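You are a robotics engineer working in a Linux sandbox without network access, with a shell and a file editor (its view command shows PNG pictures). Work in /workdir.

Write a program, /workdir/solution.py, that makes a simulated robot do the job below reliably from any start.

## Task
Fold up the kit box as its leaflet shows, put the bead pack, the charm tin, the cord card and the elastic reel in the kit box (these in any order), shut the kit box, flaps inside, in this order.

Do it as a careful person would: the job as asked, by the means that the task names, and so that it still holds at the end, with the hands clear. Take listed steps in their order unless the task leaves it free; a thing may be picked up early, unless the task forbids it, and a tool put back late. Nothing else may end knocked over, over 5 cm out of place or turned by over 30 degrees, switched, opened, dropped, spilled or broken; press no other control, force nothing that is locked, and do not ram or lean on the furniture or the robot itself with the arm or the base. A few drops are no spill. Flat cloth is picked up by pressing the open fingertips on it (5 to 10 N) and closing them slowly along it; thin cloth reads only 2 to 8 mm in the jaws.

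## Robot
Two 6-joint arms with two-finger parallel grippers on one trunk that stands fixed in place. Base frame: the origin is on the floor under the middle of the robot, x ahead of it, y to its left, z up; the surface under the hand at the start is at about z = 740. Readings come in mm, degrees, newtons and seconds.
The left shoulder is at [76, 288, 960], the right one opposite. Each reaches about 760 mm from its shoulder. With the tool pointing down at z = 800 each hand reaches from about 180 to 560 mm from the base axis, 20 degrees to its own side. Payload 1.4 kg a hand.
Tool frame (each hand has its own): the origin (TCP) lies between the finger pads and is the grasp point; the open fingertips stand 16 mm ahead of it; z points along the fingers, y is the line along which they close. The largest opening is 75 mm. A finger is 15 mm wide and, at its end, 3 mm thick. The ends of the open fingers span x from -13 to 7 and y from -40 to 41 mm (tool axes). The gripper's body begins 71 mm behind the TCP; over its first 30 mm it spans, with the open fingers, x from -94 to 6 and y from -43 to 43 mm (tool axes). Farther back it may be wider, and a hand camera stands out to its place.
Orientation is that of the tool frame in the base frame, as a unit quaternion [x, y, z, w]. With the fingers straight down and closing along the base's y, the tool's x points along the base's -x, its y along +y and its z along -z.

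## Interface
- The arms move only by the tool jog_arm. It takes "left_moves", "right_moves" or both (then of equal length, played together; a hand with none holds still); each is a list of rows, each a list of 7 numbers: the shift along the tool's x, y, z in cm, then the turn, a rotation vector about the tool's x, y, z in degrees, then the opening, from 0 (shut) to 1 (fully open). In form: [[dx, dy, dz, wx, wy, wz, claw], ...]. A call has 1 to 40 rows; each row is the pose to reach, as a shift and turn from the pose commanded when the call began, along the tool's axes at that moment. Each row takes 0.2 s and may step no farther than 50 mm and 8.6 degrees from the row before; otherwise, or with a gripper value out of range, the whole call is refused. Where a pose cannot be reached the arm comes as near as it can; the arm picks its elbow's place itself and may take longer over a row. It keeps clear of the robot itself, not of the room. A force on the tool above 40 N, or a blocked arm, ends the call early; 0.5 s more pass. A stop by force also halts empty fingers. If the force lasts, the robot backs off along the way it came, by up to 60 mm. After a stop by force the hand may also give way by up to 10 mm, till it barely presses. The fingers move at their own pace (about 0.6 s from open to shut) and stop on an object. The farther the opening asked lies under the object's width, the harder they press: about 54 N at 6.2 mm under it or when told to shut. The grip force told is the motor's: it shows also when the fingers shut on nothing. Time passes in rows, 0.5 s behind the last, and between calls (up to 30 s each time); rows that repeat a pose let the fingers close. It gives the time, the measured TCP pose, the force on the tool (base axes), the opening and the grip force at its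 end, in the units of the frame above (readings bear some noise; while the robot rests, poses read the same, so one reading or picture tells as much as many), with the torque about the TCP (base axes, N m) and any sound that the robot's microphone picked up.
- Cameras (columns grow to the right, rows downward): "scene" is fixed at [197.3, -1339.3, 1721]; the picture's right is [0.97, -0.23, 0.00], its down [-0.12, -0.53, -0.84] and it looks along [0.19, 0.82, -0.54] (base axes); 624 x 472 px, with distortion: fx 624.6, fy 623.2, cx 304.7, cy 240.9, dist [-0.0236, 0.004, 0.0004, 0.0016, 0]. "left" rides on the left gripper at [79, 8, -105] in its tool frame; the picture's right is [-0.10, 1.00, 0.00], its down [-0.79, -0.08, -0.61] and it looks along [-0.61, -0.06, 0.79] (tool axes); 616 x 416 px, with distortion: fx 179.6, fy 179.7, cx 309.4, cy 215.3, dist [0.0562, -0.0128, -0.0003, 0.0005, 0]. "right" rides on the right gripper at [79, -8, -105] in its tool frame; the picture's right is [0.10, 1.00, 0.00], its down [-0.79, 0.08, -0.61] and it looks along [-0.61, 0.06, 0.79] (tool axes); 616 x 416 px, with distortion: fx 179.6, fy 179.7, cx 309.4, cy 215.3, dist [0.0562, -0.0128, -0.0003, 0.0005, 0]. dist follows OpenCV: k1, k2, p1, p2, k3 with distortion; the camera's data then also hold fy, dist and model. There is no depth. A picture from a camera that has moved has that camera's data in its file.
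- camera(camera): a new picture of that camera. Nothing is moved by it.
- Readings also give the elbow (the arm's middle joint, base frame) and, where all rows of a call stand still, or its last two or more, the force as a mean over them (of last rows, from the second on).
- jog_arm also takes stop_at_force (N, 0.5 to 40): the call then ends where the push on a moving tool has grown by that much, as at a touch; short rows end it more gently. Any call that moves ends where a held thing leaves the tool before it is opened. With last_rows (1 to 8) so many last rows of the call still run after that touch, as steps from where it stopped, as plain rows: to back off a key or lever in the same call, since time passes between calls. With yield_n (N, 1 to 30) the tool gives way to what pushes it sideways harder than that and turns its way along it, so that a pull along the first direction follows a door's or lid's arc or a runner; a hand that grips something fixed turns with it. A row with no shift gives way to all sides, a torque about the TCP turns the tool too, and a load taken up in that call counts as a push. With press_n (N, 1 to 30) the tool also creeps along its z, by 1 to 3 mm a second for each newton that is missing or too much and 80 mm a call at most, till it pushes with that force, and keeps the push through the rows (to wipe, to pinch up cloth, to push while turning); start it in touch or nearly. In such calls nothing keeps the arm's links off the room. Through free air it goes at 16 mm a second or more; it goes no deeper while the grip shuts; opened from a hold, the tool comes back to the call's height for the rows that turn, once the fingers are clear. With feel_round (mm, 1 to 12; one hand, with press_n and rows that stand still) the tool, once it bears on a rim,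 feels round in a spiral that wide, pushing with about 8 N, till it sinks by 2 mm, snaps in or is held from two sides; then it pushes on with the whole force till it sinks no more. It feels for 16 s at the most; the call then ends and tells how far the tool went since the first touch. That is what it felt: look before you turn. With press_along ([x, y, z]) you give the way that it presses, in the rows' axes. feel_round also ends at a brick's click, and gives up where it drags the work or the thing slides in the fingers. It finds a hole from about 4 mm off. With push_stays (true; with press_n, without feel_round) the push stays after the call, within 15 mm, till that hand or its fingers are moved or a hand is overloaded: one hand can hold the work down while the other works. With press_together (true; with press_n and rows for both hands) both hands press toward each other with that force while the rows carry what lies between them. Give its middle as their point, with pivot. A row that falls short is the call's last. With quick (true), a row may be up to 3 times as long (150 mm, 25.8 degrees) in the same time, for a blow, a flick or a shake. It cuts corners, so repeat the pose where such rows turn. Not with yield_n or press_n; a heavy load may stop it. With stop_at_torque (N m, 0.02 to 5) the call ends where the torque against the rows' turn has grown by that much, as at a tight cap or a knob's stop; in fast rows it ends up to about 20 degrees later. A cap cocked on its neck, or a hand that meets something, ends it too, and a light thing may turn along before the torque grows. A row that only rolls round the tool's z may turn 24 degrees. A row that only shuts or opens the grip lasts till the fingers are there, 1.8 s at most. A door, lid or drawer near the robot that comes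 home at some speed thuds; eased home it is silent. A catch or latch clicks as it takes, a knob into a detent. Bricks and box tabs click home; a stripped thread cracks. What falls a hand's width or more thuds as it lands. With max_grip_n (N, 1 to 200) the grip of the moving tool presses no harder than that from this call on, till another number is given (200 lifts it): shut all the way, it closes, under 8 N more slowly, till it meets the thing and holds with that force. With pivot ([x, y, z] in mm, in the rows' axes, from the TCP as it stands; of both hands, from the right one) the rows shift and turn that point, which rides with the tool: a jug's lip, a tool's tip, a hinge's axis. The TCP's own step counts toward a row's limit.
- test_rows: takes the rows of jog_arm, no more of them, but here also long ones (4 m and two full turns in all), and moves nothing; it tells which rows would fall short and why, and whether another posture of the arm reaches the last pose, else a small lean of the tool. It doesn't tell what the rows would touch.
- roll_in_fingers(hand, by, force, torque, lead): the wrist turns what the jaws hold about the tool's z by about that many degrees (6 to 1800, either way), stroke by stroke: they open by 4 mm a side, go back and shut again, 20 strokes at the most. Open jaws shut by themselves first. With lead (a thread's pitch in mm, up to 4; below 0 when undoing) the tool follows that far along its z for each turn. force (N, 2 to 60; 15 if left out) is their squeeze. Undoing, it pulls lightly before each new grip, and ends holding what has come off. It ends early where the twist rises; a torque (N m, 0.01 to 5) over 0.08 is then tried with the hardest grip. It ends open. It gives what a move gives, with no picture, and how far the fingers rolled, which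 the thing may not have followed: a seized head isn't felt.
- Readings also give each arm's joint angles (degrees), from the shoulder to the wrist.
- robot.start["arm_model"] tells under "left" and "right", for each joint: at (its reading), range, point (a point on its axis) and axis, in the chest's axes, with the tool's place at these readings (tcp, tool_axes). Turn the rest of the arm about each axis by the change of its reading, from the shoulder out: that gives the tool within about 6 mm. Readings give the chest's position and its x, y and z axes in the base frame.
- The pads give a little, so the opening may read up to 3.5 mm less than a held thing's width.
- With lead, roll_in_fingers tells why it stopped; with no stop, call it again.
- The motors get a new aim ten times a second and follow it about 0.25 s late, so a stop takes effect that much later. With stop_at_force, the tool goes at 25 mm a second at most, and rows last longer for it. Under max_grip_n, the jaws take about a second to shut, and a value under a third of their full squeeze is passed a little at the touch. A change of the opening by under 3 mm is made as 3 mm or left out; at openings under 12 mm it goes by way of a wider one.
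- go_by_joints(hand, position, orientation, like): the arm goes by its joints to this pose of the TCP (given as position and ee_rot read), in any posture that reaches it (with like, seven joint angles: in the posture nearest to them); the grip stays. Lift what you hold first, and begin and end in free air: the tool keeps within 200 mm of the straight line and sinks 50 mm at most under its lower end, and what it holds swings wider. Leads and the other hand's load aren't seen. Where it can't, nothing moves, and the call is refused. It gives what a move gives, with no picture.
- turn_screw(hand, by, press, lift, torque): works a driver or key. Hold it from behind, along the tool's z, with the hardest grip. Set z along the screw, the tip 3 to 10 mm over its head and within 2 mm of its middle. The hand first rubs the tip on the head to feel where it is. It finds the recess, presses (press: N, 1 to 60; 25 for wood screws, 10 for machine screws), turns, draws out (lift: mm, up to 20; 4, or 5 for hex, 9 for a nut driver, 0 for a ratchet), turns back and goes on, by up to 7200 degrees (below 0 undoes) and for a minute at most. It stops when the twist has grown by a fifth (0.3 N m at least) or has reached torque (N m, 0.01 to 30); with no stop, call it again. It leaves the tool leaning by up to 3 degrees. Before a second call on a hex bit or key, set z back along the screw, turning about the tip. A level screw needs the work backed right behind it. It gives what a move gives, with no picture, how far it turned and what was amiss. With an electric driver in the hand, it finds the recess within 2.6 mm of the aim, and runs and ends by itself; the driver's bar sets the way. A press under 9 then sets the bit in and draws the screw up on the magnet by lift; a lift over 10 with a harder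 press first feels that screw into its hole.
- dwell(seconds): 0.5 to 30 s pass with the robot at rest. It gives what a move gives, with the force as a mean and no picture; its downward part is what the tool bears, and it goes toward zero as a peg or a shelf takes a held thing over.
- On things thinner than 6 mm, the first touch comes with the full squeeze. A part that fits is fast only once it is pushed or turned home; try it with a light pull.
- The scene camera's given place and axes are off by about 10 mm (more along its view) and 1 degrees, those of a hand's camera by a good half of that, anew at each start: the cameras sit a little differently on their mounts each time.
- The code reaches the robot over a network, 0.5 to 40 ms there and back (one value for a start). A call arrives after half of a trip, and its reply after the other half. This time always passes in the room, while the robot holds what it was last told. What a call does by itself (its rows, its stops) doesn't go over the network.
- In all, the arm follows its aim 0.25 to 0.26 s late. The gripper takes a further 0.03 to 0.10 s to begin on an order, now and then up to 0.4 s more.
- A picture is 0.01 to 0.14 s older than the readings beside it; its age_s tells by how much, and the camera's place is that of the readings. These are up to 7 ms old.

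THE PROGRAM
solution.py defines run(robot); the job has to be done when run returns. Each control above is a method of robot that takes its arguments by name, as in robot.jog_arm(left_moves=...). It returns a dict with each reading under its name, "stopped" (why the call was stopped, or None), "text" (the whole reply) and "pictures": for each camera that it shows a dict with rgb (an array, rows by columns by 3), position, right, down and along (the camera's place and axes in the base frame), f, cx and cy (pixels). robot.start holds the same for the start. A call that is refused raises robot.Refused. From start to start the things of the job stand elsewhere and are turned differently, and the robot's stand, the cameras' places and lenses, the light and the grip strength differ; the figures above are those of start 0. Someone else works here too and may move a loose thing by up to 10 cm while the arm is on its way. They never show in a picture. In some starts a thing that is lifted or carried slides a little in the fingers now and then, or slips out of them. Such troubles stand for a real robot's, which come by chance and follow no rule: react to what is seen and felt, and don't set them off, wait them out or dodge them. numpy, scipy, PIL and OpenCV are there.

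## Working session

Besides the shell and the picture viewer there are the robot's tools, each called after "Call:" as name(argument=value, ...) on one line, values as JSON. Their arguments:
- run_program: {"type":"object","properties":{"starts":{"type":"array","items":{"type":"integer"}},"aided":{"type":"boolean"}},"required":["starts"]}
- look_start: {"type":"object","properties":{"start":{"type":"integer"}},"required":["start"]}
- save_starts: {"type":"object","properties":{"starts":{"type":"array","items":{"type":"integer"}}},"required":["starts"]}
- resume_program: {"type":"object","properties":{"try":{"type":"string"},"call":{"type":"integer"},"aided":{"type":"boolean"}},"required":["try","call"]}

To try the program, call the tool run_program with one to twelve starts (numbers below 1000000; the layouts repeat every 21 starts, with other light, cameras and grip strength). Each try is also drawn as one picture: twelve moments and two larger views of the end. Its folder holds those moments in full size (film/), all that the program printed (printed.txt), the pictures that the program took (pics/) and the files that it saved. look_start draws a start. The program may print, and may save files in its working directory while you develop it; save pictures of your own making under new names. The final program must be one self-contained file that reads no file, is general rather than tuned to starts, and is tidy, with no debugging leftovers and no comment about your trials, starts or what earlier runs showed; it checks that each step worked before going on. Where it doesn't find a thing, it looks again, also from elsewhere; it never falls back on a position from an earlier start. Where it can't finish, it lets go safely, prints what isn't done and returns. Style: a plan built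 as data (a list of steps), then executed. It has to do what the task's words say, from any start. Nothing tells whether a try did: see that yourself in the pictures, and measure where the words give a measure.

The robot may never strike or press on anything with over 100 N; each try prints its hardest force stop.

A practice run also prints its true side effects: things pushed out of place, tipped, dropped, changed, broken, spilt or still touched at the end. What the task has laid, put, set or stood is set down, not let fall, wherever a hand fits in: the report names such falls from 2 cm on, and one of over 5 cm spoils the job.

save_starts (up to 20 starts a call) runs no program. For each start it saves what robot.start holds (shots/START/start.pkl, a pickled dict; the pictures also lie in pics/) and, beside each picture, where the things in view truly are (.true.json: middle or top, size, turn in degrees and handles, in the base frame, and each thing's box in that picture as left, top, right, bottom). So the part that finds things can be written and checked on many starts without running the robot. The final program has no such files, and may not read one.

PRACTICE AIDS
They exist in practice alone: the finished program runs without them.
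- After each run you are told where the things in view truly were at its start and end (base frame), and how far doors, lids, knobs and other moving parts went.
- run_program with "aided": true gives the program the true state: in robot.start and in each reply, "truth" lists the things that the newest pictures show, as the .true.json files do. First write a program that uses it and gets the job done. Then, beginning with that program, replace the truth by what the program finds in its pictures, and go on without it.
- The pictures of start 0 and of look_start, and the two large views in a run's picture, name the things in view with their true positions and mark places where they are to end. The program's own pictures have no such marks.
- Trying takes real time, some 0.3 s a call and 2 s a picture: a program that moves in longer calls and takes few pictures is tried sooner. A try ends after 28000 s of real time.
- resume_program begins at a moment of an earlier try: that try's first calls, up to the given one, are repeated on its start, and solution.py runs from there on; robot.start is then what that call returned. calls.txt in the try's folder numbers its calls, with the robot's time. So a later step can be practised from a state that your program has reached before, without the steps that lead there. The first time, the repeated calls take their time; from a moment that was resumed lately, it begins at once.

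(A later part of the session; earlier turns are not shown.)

```bash
cd /workdir && ls . src dev && cat src/a_geometry.py
```

```text
.:
dev
pics
runs
shots
solution.py
src
start0
v

dev:
ba.py
body.py
body2.py
cal19.pkl
cal19b.pkl
dry.py
e1.py
e10.py
e11.py
e12.py
e13.py
e14.py
e15.py
e16.py
e17.py
e18.py
e19.py
e2.py
e20.py
e21.py
e22.py
e23.py
e24.py
e25.py
e26.py
e27.py
e28.py
e29.py
e3.py
e30.py
e31.py
e32.py
e33.py
e34.py
e35.py
e36.py
e37.py
e38.py
e39.py
e4.py
e5.py
e6.py
e7.py
e8.py
e9.py
flat.py
kin.py
last.sh
lay.py
lib0.py
lib1.py
mk.py
model.py
mont.py
ops.py
rect.py
rig2.py
rig3.py
show.py
t.py
t_cal.py
t_mid.py
template.png
top.py
trk19.pkl
x1.py

src:
a_geometry.py
b_card.py
c_vision.py
d_motion.py
"""Fold up the kit box, put the four goods into it and shut it.

Lengths are in mm, angles in degrees and forces in N.  The box frame has its
origin on the table under the middle of the box's floor, x toward its right
side, y toward its lid and z up.  The job is the list PLAN at the end.
"""
import itertools
from dataclasses import dataclass, field

import cv2
import numpy as np
from scipy import ndimage, sparse
from scipy.spatial.transform import Rotation

HANDS = ("left", "right")
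OTHER = {"left": "right", "right": "left"}
SIGN = {"left": -1.0, "right": 1.0}
TABLE = 740.0
X, Y, Z = np.eye(3)


class Failed(Exception):
    """A step did not have its effect."""


# ---------------------------------------------------------------- geometry

def cos(angle):
    return np.cos(np.radians(angle))


def sin(angle):
    return np.sin(np.radians(angle))


def bearing(x, y):
    return np.degrees(np.arctan2(y, x))


def wrap(angle):
    return (angle + 180.0) % 360.0 - 180.0


def norm(v):
    return np.linalg.norm(v, axis=-1)


def unit(v):
    v = np.asarray(v, float)
    return v / np.maximum(norm(v), 1e-9)[..., None]


def turn(axis, angle):
    """The rotation by an angle about a unit axis."""
    x, y, z = axis
    skew = np.array([[0, -z, y], [z, 0, -x], [-y, x, 0]], float)
    return np.eye(3) + sin(angle) * skew + (1 - cos(angle)) * skew @ skew


def rotation_vector(R):
    return np.degrees(Rotation.from_matrix(R).as_rotvec())


def pose(R=np.eye(3), p=(0, 0, 0)):
    T = np.eye(4)
    T[:3, :3], T[:3, 3] = R, p
    return T


def shift(x=0.0, y=0.0, z=0.0):
    return pose(p=(x, y, z))


def inverse(T):
    return pose(T[:3, :3].T, -T[:3, :3].T @ T[:3, 3])


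def apply(T, points):
    return np.asarray(points, float) @ T[:3, :3].T + T[:3, 3]


def about(point, axis, angle):
    """The turn about an axis through a point."""
    R = turn(axis, angle)
    return pose(R, point - R @ point)


def blend(A, B, share):
    step = rotation_vector(A[:3, :3].T @ B[:3, :3])
    return pose(A[:3, :3] @ turn(unit(step), share * norm(step)),
                A[:3, 3] + share * (B[:3, 3] - A[:3, 3]))


def steps_between(A, B, mm, degrees):
    """How many steps of at most that size lead from one pose to another."""
    D = inverse(A) @ B
    return max(1, int(np.ceil(max(norm(D[:3, 3]) / mm, norm(rotation_vector(D[:3, :3])) / degrees))))


def on_table(places):
    """The frames at places (x, y, yaw) on the table."""
    places = np.asarray(places, float)
    T = np.zeros(places.shape[:-1] + (4, 4))
    T[..., 0, 0] = T[..., 1, 1] = cos(places[..., 2])
    T[..., 1, 0] = sin(places[..., 2])
    T[..., 0, 1] = -T[..., 1, 0]
    T[..., :2, 3] = places[..., :2]
    T[..., 2, 2:] = 1.0, TABLE
    T[..., 3, 3] = 1.0
    return T


def grid(*ranges):
    return np.stack(np.meshgrid(*ranges, indexing="ij"), -1).reshape(-1, len(ranges)).astype(float)


# ---------------------------------------------------------------- the arms

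SHOULDER = {"left": np.array([60.0, 300.0, 960.0]), "right": np.array([60.0, -300.0, 960.0])}
SHOULDER_LINK, UPPER_ARM, FOREARM, FOREARM_BEND, WRIST_LINK = 20.0, 264.0, 252.2, 13.76, 74.0
WRIST_TO_TCP = np.array([44.0, 0.0, 166.3])
LIMITS = np.array([[-148, 173], [-88, 118], [2, 175], [-88, 88], [2, 178], [-118, 118]], float)
APEX = np.array([6.5, 0.0, 15.5])       # the point of the shut fingers, in the tool frame
OPENING = 75.0


def arm_chain(hand, q):
    """The tool's pose, and a point on each joint's axis with that axis."""
    s = SIGN[hand]
    swing = turn(Z, s * q[0])
    shoulder = SHOULDER[hand] + SHOULDER_LINK * swing[:, 0]
    elbow = shoulder + UPPER_ARM * (swing @ turn(Y, q[1]))[:, 2]
    knuckle = elbow + FOREARM * (swing @ turn(Y, q[1] + q[2] - FOREARM_BEND))[:, 2]
    pitched = swing @ turn(Y, q[1] + q[2] + q[3])
    wrist = knuckle + WRIST_LINK * pitched[:, 2]
    R = pitched @ turn(X, s * (q[4] - 90)) @ turn(Z, s * q[5])
    points = np.array([SHOULDER[hand], shoulder, elbow, knuckle, wrist, wrist])
    axes = np.array([s * Z, swing[:, 1], swing[:, 1], swing[:, 1], s * pitched[:, 0], s * R[:, 2]])
    return pose(R, wrist + R @ WRIST_TO_TCP), points, axes


def tool_at(hand, q):
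    return arm_chain(hand, q)[0]


def joints_for(hand, T):
    """The joint angles for tool poses; out of reach, the elbow's comes out overstretched."""
    s, R = SIGN[hand], T[..., :3, :3]
    w = T[..., :3, 3] - R @ WRIST_TO_TCP - SHOULDER[hand]
    heading = bearing(w[..., 0], w[..., 1])
    c, n = cos(heading)[..., None], sin(heading)[..., None]
    ahead, aside = c * R[..., 0, :] + n * R[..., 1, :], c * R[..., 1, :] - n * R[..., 0, :]
    yaw = -np.degrees(np.arcsin(np.clip(aside[..., 2], -1, 1)))
    pitch = bearing(R[..., 2, 2], ahead[..., 2]) % 360
    roll = bearing(aside[..., 1], aside[..., 0])
    out = np.hypot(w[..., 0], w[..., 1]) - SHOULDER_LINK - WRIST_LINK * sin(pitch)
    up = w[..., 2] - WRIST_LINK * cos(pitch)
    span = np.hypot(out, up)
    cosine = (span ** 2 - UPPER_ARM ** 2 - FOREARM ** 2) / (2 * UPPER_ARM * FOREARM)
    bend = np.degrees(np.arccos(np.clip(cosine, -1, 1)))
    lift = bearing(up, out) - bearing(UPPER_ARM + FOREARM * cos(bend), FOREARM * sin(bend))
    elbow = bend + FOREARM_BEND - np.maximum(span - UPPER_ARM - FOREARM, 0)
    return np.stack([s * heading, lift, elbow, pitch - lift - elbow, 90 + s * yaw, s * roll], -1)


def joint_slack(q):
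    """How far the joints stay from their limits and the elbow from being straight."""
    slack = np.minimum(q - LIMITS[:, 0], LIMITS[:, 1] - q).min(-1)
    return np.minimum(slack, 0.6 * (q[..., 2] - FOREARM_BEND - 18))


def hand_balls(hand):
    """Spheres (x, y, z, radius) in the tool frame that cover a gripper and its camera."""
    body = [(x, y, -86, 22) for x in (-76, -44, -12) for y in (-25, 25)]
    neck = [(-44, 0, z, 33) for z in (-120, -145)] + [(-44, 0, -166, 40)]
    camera = [(80, -8 * SIGN[hand], -116, 24), (45, 0, -125, 10), (15, 0, -125, 10)]
    fingers = [(-20, 0, -50, 22), (-50, 0, -58, 20), (-8, 0, -18, 14)]
    return np.array(body + neck + camera + fingers, float)


BALLS = {hand: hand_balls(hand) for hand in HANDS}


def hands_apart(left, right):
    """The gap between the two hands at these tool poses."""
    a, b = apply(left, BALLS["left"][:, :3]), apply(right, BALLS["right"][:, :3])
    return (norm(a[:, None] - b) - BALLS["left"][:, 3, None] - BALLS["right"][:, 3]).min()


def attitude(toward, lean, pitch=0.0, side=1):
    """A downward tool whose jaws close along the bearing `toward` and which leans that way.

    The camera sits to the left of that bearing (side 1) or to its right (-1),
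    and the hand also pitches toward the camera.
    """
    upright = np.column_stack([side * Y, side * X, -Z])
    return turn(Z, toward) @ turn(Y, lean) @ upright @ turn(Y, -pitch)


def reach(point, R, across=0.0):
    """The tool pose that brings the fingers' point, or one beside it along the jaws, to a point."""
    return pose(R, np.asarray(point, float) - R @ (APEX + across * Y))


def tip_of(T):
    return apply(T, APEX)
```

```bash
cd /workdir && cat src/b_card.py src/c_vision.py
```

```text
# ---------------------------------------------------------------- the box's card

HALF_CARD = 1.5


@dataclass
class Panel:
    """A convex piece of the flat blank; it folds up about a crease through `hinge`."""
    parent: str
    hinge: tuple
    outward: tuple
    corners: np.ndarray

    def __post_init__(self):
        self.hinge = np.array([*self.hinge, HALF_CARD], float)
        self.outward = np.array([*self.outward, 0], float)
        self.axis = np.cross(self.outward, Z)
        self.corners = np.array(self.corners, float)
        self.width = ((self.corners - self.hinge[:2]) @ self.outward[:2]).max()
        edges = np.roll(self.corners, -1, 0) - self.corners
        self.normals = unit(edges[:, ::-1] * (1, -1))
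        self.bounds = (self.normals * self.corners).sum(1)

    def covers(self, points):
        return (points[..., :2] @ self.normals.T <= self.bounds).all(-1)


def make_panels():
    def both(half):
        return half + [(-x, y) for x, y in half[::-1]]

    panels = {
        "floor": Panel(None, (0, 0), (0, 1), both([(96.5, -64), (96.5, 64)])),
        "front wall": Panel("floor", (0, -64), (0, -1), both([(96.5, -107), (96.5, -64)])),
        "wall top": Panel("front wall", (0, -107), (0, -1), both([(93.5, -114), (93.5, -107)])),
        "inner wall": Panel("wall top", (0, -114), (0, -1), both([(90.9, -154.8), (93.5, -114)])),
        "back wall": Panel("floor", (0, 64), (0, 1), both([(96, 64), (96, 107)])),
        "lid": Panel("back wall", (0, 107), (0, 1), both([(92, 107), (92, 225)])),
        "flap": Panel("lid", (0, 225), (0, 1), both([(86.9, 225), (74.5, 260)])),
    }
    side = [(96.5, -61), (139.6, -61), (139.6, 61), (96.5, 61)]
    front_ear = [(99, -116.3), (127.8, -116.3), (137.8, -96.2), (137.8, -61), (99, -61)]
    back_ear = [(99, 61), (137.4, 61), (137.4, 93.7), (127, 113.8), (99, 113.8)]
    wing = [(92, 114), (99.2, 116.6), (113.4, 129.9), (126.1, 152.9), (126.1, 206.2), (92, 218.7)]
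    for hand, s in SIGN.items():
        for name, parent, (x, y), outward, corners in (
                ("side", "floor", (96.5, 0), (s, 0), side),
                ("front ear", f"{hand} side", (118, -61), (0, -1), front_ear),
                ("back ear", f"{hand} side", (118, 61), (0, 1), back_ear),
                ("wing", "lid", (92, 180), (s, 0), wing)):
            mirrored = (np.array(corners) * (s, 1))[::int(s)]
            panels[f"{hand} {name}"] = Panel(parent, (s * x, y), outward, mirrored)
    return panels


PANELS = make_panels()
NAMES = list(PANELS)
CREASES = NAMES[1:]


def lineage(name):
    """A panel and those that it hangs on."""
    return [name] + lineage(PANELS[name].parent) if name else []


MOVED_BY = np.array([[crease in lineage(name) for crease in CREASES] for name in NAMES])


def fold(angles):
    """Each panel's place in the box frame, as a motion from where it lies in the flat blank."""
    places = {"floor": np.eye(4)}
    for name in CREASES:
        panel = PANELS[name]
        places[name] = places[panel.parent] @ about(panel.hinge, panel.axis, angles.get(name, 0.0))
    return places


def rim_samples(spacing=4.0):
    """Points round the panels: their panel, place, outward normal and whether the card is cut there."""
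    owners, points, normals = [], [], []
    for index, panel in enumerate(PANELS.values()):
        for a, b, normal in zip(panel.corners, np.roll(panel.corners, -1, 0), panel.normals):
            for along in np.arange(3.0, norm(b - a) - 2.5, spacing):
                point = a + along * unit(b - a)
                if not (point[1] < -150 and 32 < abs(point[0]) < 74):       # the tabs
                    owners.append(index)
                    points.append([*point, HALF_CARD])
                    normals.append([*normal, 0.0])
    owners, points, normals = np.array(owners), np.array(points), np.array(normals)
    creased = np.any([panel.covers(points + 0.5 * normals) for panel in PANELS.values()], axis=0)
    return owners, points + HALF_CARD * normals * creased[:, None], normals, ~creased


def face_samples(spacing=12.0):
    """Points within the panels, with their panel."""
    points = grid(np.arange(-132, 133, spacing), np.arange(-150, 256, spacing), [HALF_CARD])
    owners = np.full(len(points), -1)
    for index, panel in enumerate(PANELS.values()):
        owners[(points[:, :2] @ panel.normals.T <= panel.bounds - 3).all(1)] = index
    return owners[owners >= 0], points[owners >= 0]


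RIM_OWNER, RIM_POINT, RIM_NORMAL, RIM_CUT = rim_samples()
FACE_OWNER, FACE_POINT = face_samples()


def carried(places, owners, points):
    """Points of the flat blank, moved with their panels."""
    return np.einsum("nij,nj->ni", places[owners, :3, :3], points) + places[owners, :3, 3]


def first_card(places, eye, rays):
    """How many times its length each ray from the eye goes till it meets the card."""
    nearest = np.full(len(rays), np.inf)
    for panel, place in zip(PANELS.values(), places):
        start, way = apply(inverse(place), eye), rays @ place[:3, :3]
        face = HALF_CARD + np.sign(start[2] - HALF_CARD) * HALF_CARD
        far = (face - start[2]) / np.where(abs(way[:, 2]) < 1e-9, 1e-9, way[:, 2])
        hit = (far > 0) & (far < nearest) & panel.covers(start + far[:, None] * way)
        nearest[hit] = far[hit]
    return nearest


# ---------------------------------------------------------------- pictures

MAT_TINT = np.array([-0.25, -0.08])     # log(red / green), log(blue / green)


def read_tool(reply, hand):
    return pose(Rotation.from_quat(reply[f"{hand}_ee_rot"]).as_matrix(), reply[f"{hand}_position"])


def read_camera(data):
    axes = np.column_stack([data["right"], data["down"], data["along"]])
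    return pose(Rotation.from_matrix(axes).as_matrix(), data["position"])


def disc(size):
    return cv2.getStructuringElement(cv2.MORPH_ELLIPSE, (size, size))


def opened(mask, size):
    return cv2.morphologyEx(mask.astype("u1"), cv2.MORPH_OPEN, disc(size)) > 0


def grown(mask, size):
    return cv2.dilate(mask.astype("u1"), disc(size)) > 0


def tint(rgb):
    logs = np.log(rgb + 4.0)
    return logs[..., 0] - logs[..., 1], logs[..., 2] - logs[..., 1]


class Picture:
    """A hand camera's picture, colour-balanced on the green mat and sorted by colour."""

    def __init__(self, hand, lens, mount):
        self.hand, self.lens = hand, lens
        self.q = joints_for(hand, read_camera(lens) @ inverse(mount))
        rgb = cv2.GaussianBlur(np.asarray(self.lens["rgb"], "f4"), (0, 0), 0.6)
        red, blue = tint(rgb)
        greenish = (red < -0.15) & (blue < 0.02) & (blue > -0.25) & (rgb[..., 1] > 60)
        if greenish.mean() > 0.02:
            gain = np.exp(MAT_TINT - [np.median(red[greenish]), np.median(blue[greenish])])
            rgb *= np.array([gain[0], 1.0, gain[1]], "f4")
        self.rgb = rgb
        self.magenta = rgb[..., 0] + rgb[..., 2] - 2 * rgb[..., 1]
        red, blue = tint(cv2.GaussianBlur(rgb, (0, 0), 0.8))
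        self.red, self.blue = red, blue
        dark = rgb.max(-1) < 0.33 * np.percentile(rgb[..., 1], 80)
        self.pink = (red > 0.11) & (red + blue > 0.15) & (blue > -0.05) & (blue < red + 0.06) & ~dark
        self.mat = (red < -0.13) & (red + blue < -0.19) & (blue > -0.22) & (blue > red) & ~dark
        grey = ~self.pink & ~self.mat & (abs(red) < 0.16) & (abs(blue - red) < 0.16) | dark
        core = opened(grey, 11)
        self.hidden = grown(core | opened(grey, 5) & grown(core, 25), 5)

    def project(self, camera, points):
        """Pixels of points seen from a camera pose; NaN outside the lens's field."""
        local = (points - camera[:3, 3]) @ camera[:3, :3]
        depth = np.where(local[..., 2] > 5, local[..., 2], np.nan)
        x, y = local[..., 0] / depth, local[..., 1] / depth
        r2 = x * x + y * y
        k1, k2, p1, p2, k3 = self.lens["dist"]
        scale = np.where(r2 < 4.2, 1 + r2 * (k1 + r2 * (k2 + r2 * k3)), np.nan)
        u = x * scale + 2 * p1 * x * y + p2 * (r2 + 2 * x * x)
        v = y * scale + p1 * (r2 + 2 * y * y) + 2 * p2 * x * y
        return np.stack([self.lens["f"] * u + self.lens["cx"], self.lens["fy"] * v + self.lens["cy"]], -1)

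    def slopes(self, camera, points):
        """Pixels of points, and how they change per mm along x, y and z."""
        pixels = self.project(camera, points)
        return pixels, 10 * (self.project(camera, points[:, None] + 0.1 * np.eye(3)) - pixels[:, None])

    @staticmethod
    def sample(layer, pixels, outside=0.0, order=0):
        where = np.nan_to_num(pixels, nan=-9.0)
        return ndimage.map_coordinates(layer, [where[..., 1], where[..., 0]], order=order, cval=outside)

    def card_edges(self, pixels, normals, radius):
        """How far along each normal the pink card ends, within a radius; NaN where it does not."""
        offsets = np.arange(-radius - 3, radius + 3.01, 0.5)
        line = pixels[:, None] + normals[:, None] * offsets[:, None]
        level = self.sample(self.magenta, line, np.nan, order=1)
        pink, hidden = self.sample(self.pink, line), self.sample(self.hidden, line, 1)
        drop = np.nan_to_num(level[:, 5:-7] - level[:, 7:-5])
        inside, beyond = level[:, 2:-10], np.minimum(level[:, 8:-4], level[:, 10:-2])
        valid = pink[:, 1:-11] & ~hidden[:, 6:-6] & ~hidden[:, 10:-2] & (beyond < 0.5 * inside)
        valid &= (drop >= np.roll(drop, 1, 1)) & (drop >= np.roll(drop, -1, 1)) & (drop > 5)
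        valid[:, [0, -1]] = False
        offsets = offsets[6:-6]
        best = np.where(valid, np.minimum(drop, 14) * np.exp(-(offsets / radius) ** 2), 0).argmax(1)
        row, best = np.arange(len(best)), np.clip(best, 1, len(offsets) - 2)
        before, peak, after = (drop[row, best + k] for k in (-1, 0, 1))
        fine = np.clip(0.5 * (before - after) / (before - 2 * peak + after - 1e-6), -1, 1)
        return np.where(valid[row, best], offsets[best] + 0.5 * fine, np.nan)

    def fingertip(self, near, way):
        """The pixel of a dark fingertip that points along `way`, on a lighter ground, or None."""
        frame = np.array([[-way[1], way[0]], way])
        offsets = grid(np.arange(-26, 26, 0.5), np.arange(-30, 26, 0.5)).reshape(104, 112, 2)
        patch = self.sample(self.rgb[..., :2].max(-1), near + offsets @ frame, order=1)
        dark, light = np.percentile(patch[30:74, :16], 20), np.percentile(patch[:, -30:], 15)
        parts = ndimage.label(patch < (dark + light) / 2)[0]
        roots = parts[30:74, 4][parts[30:74, 4] > 0]
        if light < 1.4 * dark or not len(roots):
            return None
        finger = offsets[parts == np.bincount(roots).argmax()]
        end = finger[:, 1].max()
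        point = finger[finger[:, 1] > end - 2]
        if end > 22 or np.ptp(point[:, 0]) > 7:
            return None
        return near + np.array([point[:, 0].mean(), end]) @ frame


# ---------------------------------------------------------------- where things are

class Tracker:
    """A Kalman filter over the arms' errors, the box's place and its creases' angles.

    An arm truly stands at its readings plus fixed joint offsets plus offsets that
    drift with its posture, on a shifted shoulder; its camera sits off its mount.
    """
    OFFSET = {"left": slice(0, 6), "right": slice(21, 27)}
    DRIFT = {"left": slice(6, 12), "right": slice(27, 33)}
    BASE = {"left": slice(12, 15), "right": slice(33, 36)}
    MOUNT = {"left": slice(15, 21), "right": slice(36, 42)}
    PLACE, TILT, ANGLES = slice(42, 45), slice(45, 48), slice(48, 48 + len(CREASES))
    DRIFT_SPREAD = np.array([0.12, 0.15, 0.2, 0.3, 0.3, 0.3])

    def __init__(self, start):
        self.mounts = {h: inverse(read_tool(start, h)) @ read_camera(start["pictures"][h]) for h in HANDS}
        self.posture = {h: joints_for(h, read_tool(start, h)) for h in HANDS}
        arm = [1.5, 1.5, 2, 3, 2, 2, *self.DRIFT_SPREAD, 12, 12, 6, 7, 7, 7, 1.2, 1.2, 1.2]
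        self.x = np.zeros(self.ANGLES.stop)
        self.P = np.diag(np.square(2 * arm + [300, 300, 90] + [0.05] * 3 + [0.3] * len(CREASES)))

    @property
    def place(self):
        return self.x[self.PLACE].copy()

    @property
    def angles(self):
        return dict(zip(CREASES, self.x[self.ANGLES]))

    def forget(self, part, value, spread):
        index = np.arange(len(self.x))[part]
        self.x[index], self.P[index], self.P[:, index] = value, 0.0, 0.0
        self.P[index, index] = np.square(spread)

    def expect_place(self, place, mm=6.0, degrees=3.0):
        self.forget(self.PLACE, place, [mm, mm, degrees])

    def expect_angles(self, angles, spread=4.0):
        for name, angle in angles.items():
            self.forget(self.ANGLES.start + CREASES.index(name), angle, spread)

    def tool(self, hand, q):
        """The tool's true pose at these joint readings."""
        x = self.x
        return shift(*x[self.BASE[hand]]) @ tool_at(hand, q + x[self.OFFSET[hand]] + x[self.DRIFT[hand]])

    def joints(self, hand, T):
        """The joint readings at which the tool truly has these poses."""
        x = self.x
        return joints_for(hand, shift(*-x[self.BASE[hand]]) @ T) - x[self.OFFSET[hand]] - x[self.DRIFT[hand]]

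    def mount(self, hand):
        offset, angles = np.split(self.x[self.MOUNT[hand]], 2)
        return self.mounts[hand] @ pose(turn(unit(angles), norm(angles)), offset)

    def camera(self, picture):
        return self.tool(picture.hand, picture.q) @ self.mount(picture.hand)

    def box(self):
        lift, nod, roll = self.x[self.TILT]
        return on_table(self.place) @ pose(turn(X, nod) @ turn(Y, roll), lift * Z)

    def panels(self, angles=None):
        return self.box() @ np.array(list(fold({**self.angles, **(angles or {})}).values()))

    def outline(self, picture, places, chosen):
        """The rim points of chosen panels at which the picture should show the pink ending."""
        camera = self.camera(picture)
        eye, keep = camera[:3, 3], chosen[RIM_OWNER]
        owners, cut = RIM_OWNER[keep], RIM_CUT[keep]
        points = carried(places, owners, RIM_POINT[keep])
        outward = np.einsum("nij,nj->ni", places[owners, :3, :3], RIM_NORMAL[keep])
        facing = places[owners, :3, 2]
        facing = facing * np.sign(((eye - points) * facing).sum(1))[:, None]
        points = points + HALF_CARD * facing
        pixels, slopes = picture.slopes(camera, points)
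        along = np.einsum("ni,nij->nj", np.cross(outward, facing), slopes)
        normals = unit(along[:, ::-1] * (1, -1))
        gradient = np.einsum("nij,nj->ni", slopes, normals)
        sense = np.sign((gradient * outward).sum(1))[:, None]
        normals, gradient = normals * sense, gradient * sense
        aside = 2.5 * gradient / np.square(gradient).sum(1)[:, None]
        rays = np.nan_to_num(points - eye + np.array([0 * aside, -aside, aside, 5 * outward]))
        at, inner, outer, beside = first_card(places, eye, rays.reshape(-1, 3)).reshape(4, -1)
        stripe = cut & (-2 * HALF_CARD * (gradient * facing).sum(1) > 1.3)
        slit = abs(beside - 1) < 0.03
        seen = (at > 0.985) & np.isfinite(inner) & (np.isinf(outer) | stripe) & ~slit
        seen &= ((gradient * outward).sum(1) > 0.2) & ~picture.sample(picture.hidden, pixels, 1)
        weights = np.minimum(norm(along), 1.0)
        return [a[seen] for a in (owners, points, pixels, normals, gradient, weights)]

    def sensitivity(self, picture, points, gradient, owners=None):
        """How each measurement along a gradient changes with each state."""
        hand, x = picture.hand, self.x
        J = np.zeros((len(points), len(x)))

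        def turning(centres, axes):
            return np.radians(np.cross(points, gradient) @ axes.T - gradient @ np.cross(axes, centres).T)

        camera = self.camera(picture)
        J[:, self.MOUNT[hand]] = -np.hstack([gradient @ camera[:3, :3], turning(camera[:3, 3], camera[:3, :3].T)])
        if owners is not None:
            _, centres, axes = arm_chain(hand, picture.q + x[self.OFFSET[hand]] + x[self.DRIFT[hand]])
            J[:, self.OFFSET[hand]] = J[:, self.DRIFT[hand]] = -turning(centres + x[self.BASE[hand]], axes)
            J[:, self.BASE[hand]] = -gradient
            box, places = self.box(), self.panels()[1:]
            nod, roll, yaw = turning(box[:3, 3], box[:3, :3].T).T
            J[:, self.PLACE] = np.column_stack([gradient[:, :2], yaw])
            J[:, self.TILT] = np.column_stack([gradient[:, 2], nod, roll])
            hinges = np.array([apply(T, PANELS[name].hinge) for name, T in zip(CREASES, places)])
            axes = np.array([T[:3, :3] @ PANELS[name].axis for name, T in zip(CREASES, places)])
            J[:, self.ANGLES] = turning(hinges, axes) * MOVED_BY[owners]
        return J

    def correct(self, prior, J, misses, weights):
        """One Gauss-Newton step from the present state; gives the covariance after it."""
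        known = np.linalg.inv(self.P)
        P = np.linalg.inv(known + J.T @ (J * weights[:, None]))
        self.x = self.x + P @ (J.T @ (weights * misses) + known @ (prior - self.x))
        return P

    def use_fingertips(self, picture, gap):
        """Correct the camera's mount by where the open fingers' points show."""
        hand = picture.hand
        local = APEX + np.outer([-1, 1], Y) * (gap / 2 + 1.7)
        tool = self.tool(hand, picture.q)
        points = apply(tool, local)
        pixels, slopes = picture.slopes(self.camera(picture), points)
        found = [picture.fingertip(at, unit(tool[:3, 2] @ slope)) for at, slope in zip(pixels, slopes)]
        if any(pixel is None for pixel in found):
            return False
        J = self.sensitivity(picture, np.repeat(points, 2, 0), slopes.transpose(0, 2, 1).reshape(4, 3))
        misses = (np.array(found) - pixels).ravel()
        if misses @ np.linalg.solve(J @ self.P @ J.T + np.eye(4), misses) > 20:
            return False
        self.P = self.correct(self.x, J, misses, np.full(4, 1.0))
        return True

    def move_on(self, picture, load=0.0):
        """Let the drifting offsets fade with the change of posture, and loosen under a load."""
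        hand = picture.hand
        keep = np.exp(-norm(picture.q - self.posture[hand]) / 60 - 0.02)
        self.posture[hand], part = picture.q, self.DRIFT[hand]
        self.x[part] *= keep
        self.P[part] *= keep
        self.P[:, part] *= keep
        self.P[part, part] += np.diag(self.DRIFT_SPREAD ** 2 * (1 - keep ** 2 + (load / 4) ** 2))

    def fit(self, picture, chosen, prior, radii):
        """Fit the chosen panels' outline; gives the covariance, and how much of the outline was met."""
        P, met, expected = self.P, 0.0, 0.0
        for radius in radii:
            owners, points, pixels, normals, gradient, weights = self.outline(picture, self.panels(), chosen)
            misses = picture.card_edges(pixels, normals, radius)
            found = np.isfinite(misses)
            met, expected = weights[abs(misses) < 1.5].sum(), weights.sum()
            if found.sum() < 12:
                break
            J = self.sensitivity(picture, points[found], gradient[found], owners[found])
            begin, left = self.x, misses[found]
            for scale in np.array([0.6, 0.3, 0.15]) * radius:
                scale = max(scale, 0.7)
                trust = weights[found] / (1 + (left / scale) ** 2) ** 2 / (2.0 * scale) ** 2
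                self.x = begin
                P = self.correct(prior, J, misses[found], trust)
                left = misses[found] - J @ (self.x - begin)
        return P, met, expected

    def agreement(self, picture, angles, chosen):
        """How well the picture bears out the chosen panels at these angles."""
        places = self.panels(angles)
        _, _, pixels, normals, _, weights = self.outline(picture, places, chosen)
        misses = np.nan_to_num(picture.card_edges(pixels, normals, 4), nan=9.0)
        keep = chosen[FACE_OWNER]
        faces = picture.project(self.camera(picture), carried(places, FACE_OWNER[keep], FACE_POINT[keep]))
        return weights @ (1.5 * np.exp(-(misses / 2.5) ** 2) - 0.5) - 2.0 * picture.sample(picture.mat, faces).sum()

    def scan(self, pictures, ranges):
        """Try all angles in these ranges on the pictures and take the best; gives its agreement."""
        chosen = MOVED_BY[:, [CREASES.index(name) for name in ranges]].any(1)
        trials = [dict(zip(ranges, values)) for values in itertools.product(*ranges.values())]
        scores = [sum(self.agreement(picture, trial, chosen) for picture in pictures) for trial in trials]
        self.expect_angles(trials[int(np.argmax(scores))], 3.0)
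        return max(scores)

    def search(self, picture, places):
        """The place among these at which the box best covers the picture's pink."""
        panels = np.array(list(fold(self.angles).values()))
        inside = carried(panels, FACE_OWNER, FACE_POINT)[::6]
        around = carried(panels, RIM_OWNER, RIM_POINT + 10 * RIM_NORMAL)[RIM_CUT][::4]
        eye = apply(inverse(self.box()), self.camera(picture)[:3, 3])
        around = around[np.isinf(first_card(panels, eye, around - eye))]
        votes = np.where(picture.pink, 1.0, np.where(picture.hidden, 0.0, -1.0)).astype("f4")
        votes, scores = cv2.GaussianBlur(votes, (0, 0), 2), []
        points = np.vstack([inside, around])
        weights = np.r_[np.ones(len(inside)), np.full(len(around), -0.6)]
        for some in np.array_split(places, len(places) // 2000 + 1):
            frames = on_table(some)
            world = points @ frames[:, :3, :3].transpose(0, 2, 1) + frames[:, None, :3, 3]
            scores.append(picture.sample(votes, picture.project(self.camera(picture), world)) @ weights)
        return places[np.concatenate(scores).argmax()]

    def locate(self, picture, mm, degrees):
        """Search round the believed place, coarsely and then finely."""
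        place = self.place
        for span, step, arc, notch in ((mm, 16, degrees, 8), (16, 4, 8, 2)):
            across = np.arange(-span, span + 1, step)
            place = self.search(picture, place + grid(across, across, np.arange(-arc, arc + 1, notch)))
        return place

    def update(self, picture, unknown=(), begin=None):
        """Take in a picture, leaving out what hangs on creases of unknown angle; False if it does not fit."""
        chosen = ~MOVED_BY[:, [CREASES.index(name) for name in unknown]].any(1)
        prior = self.x.copy()
        if begin is not None:
            self.x[self.PLACE] = begin
        P, met, expected = self.fit(picture, chosen, prior, (20, 12, 7, 4, 3, 3))
        self.last_fit = met, expected
        if met < max(20, 0.55 * expected):
            self.x = prior
            return False
        self.P = P
        return True
```

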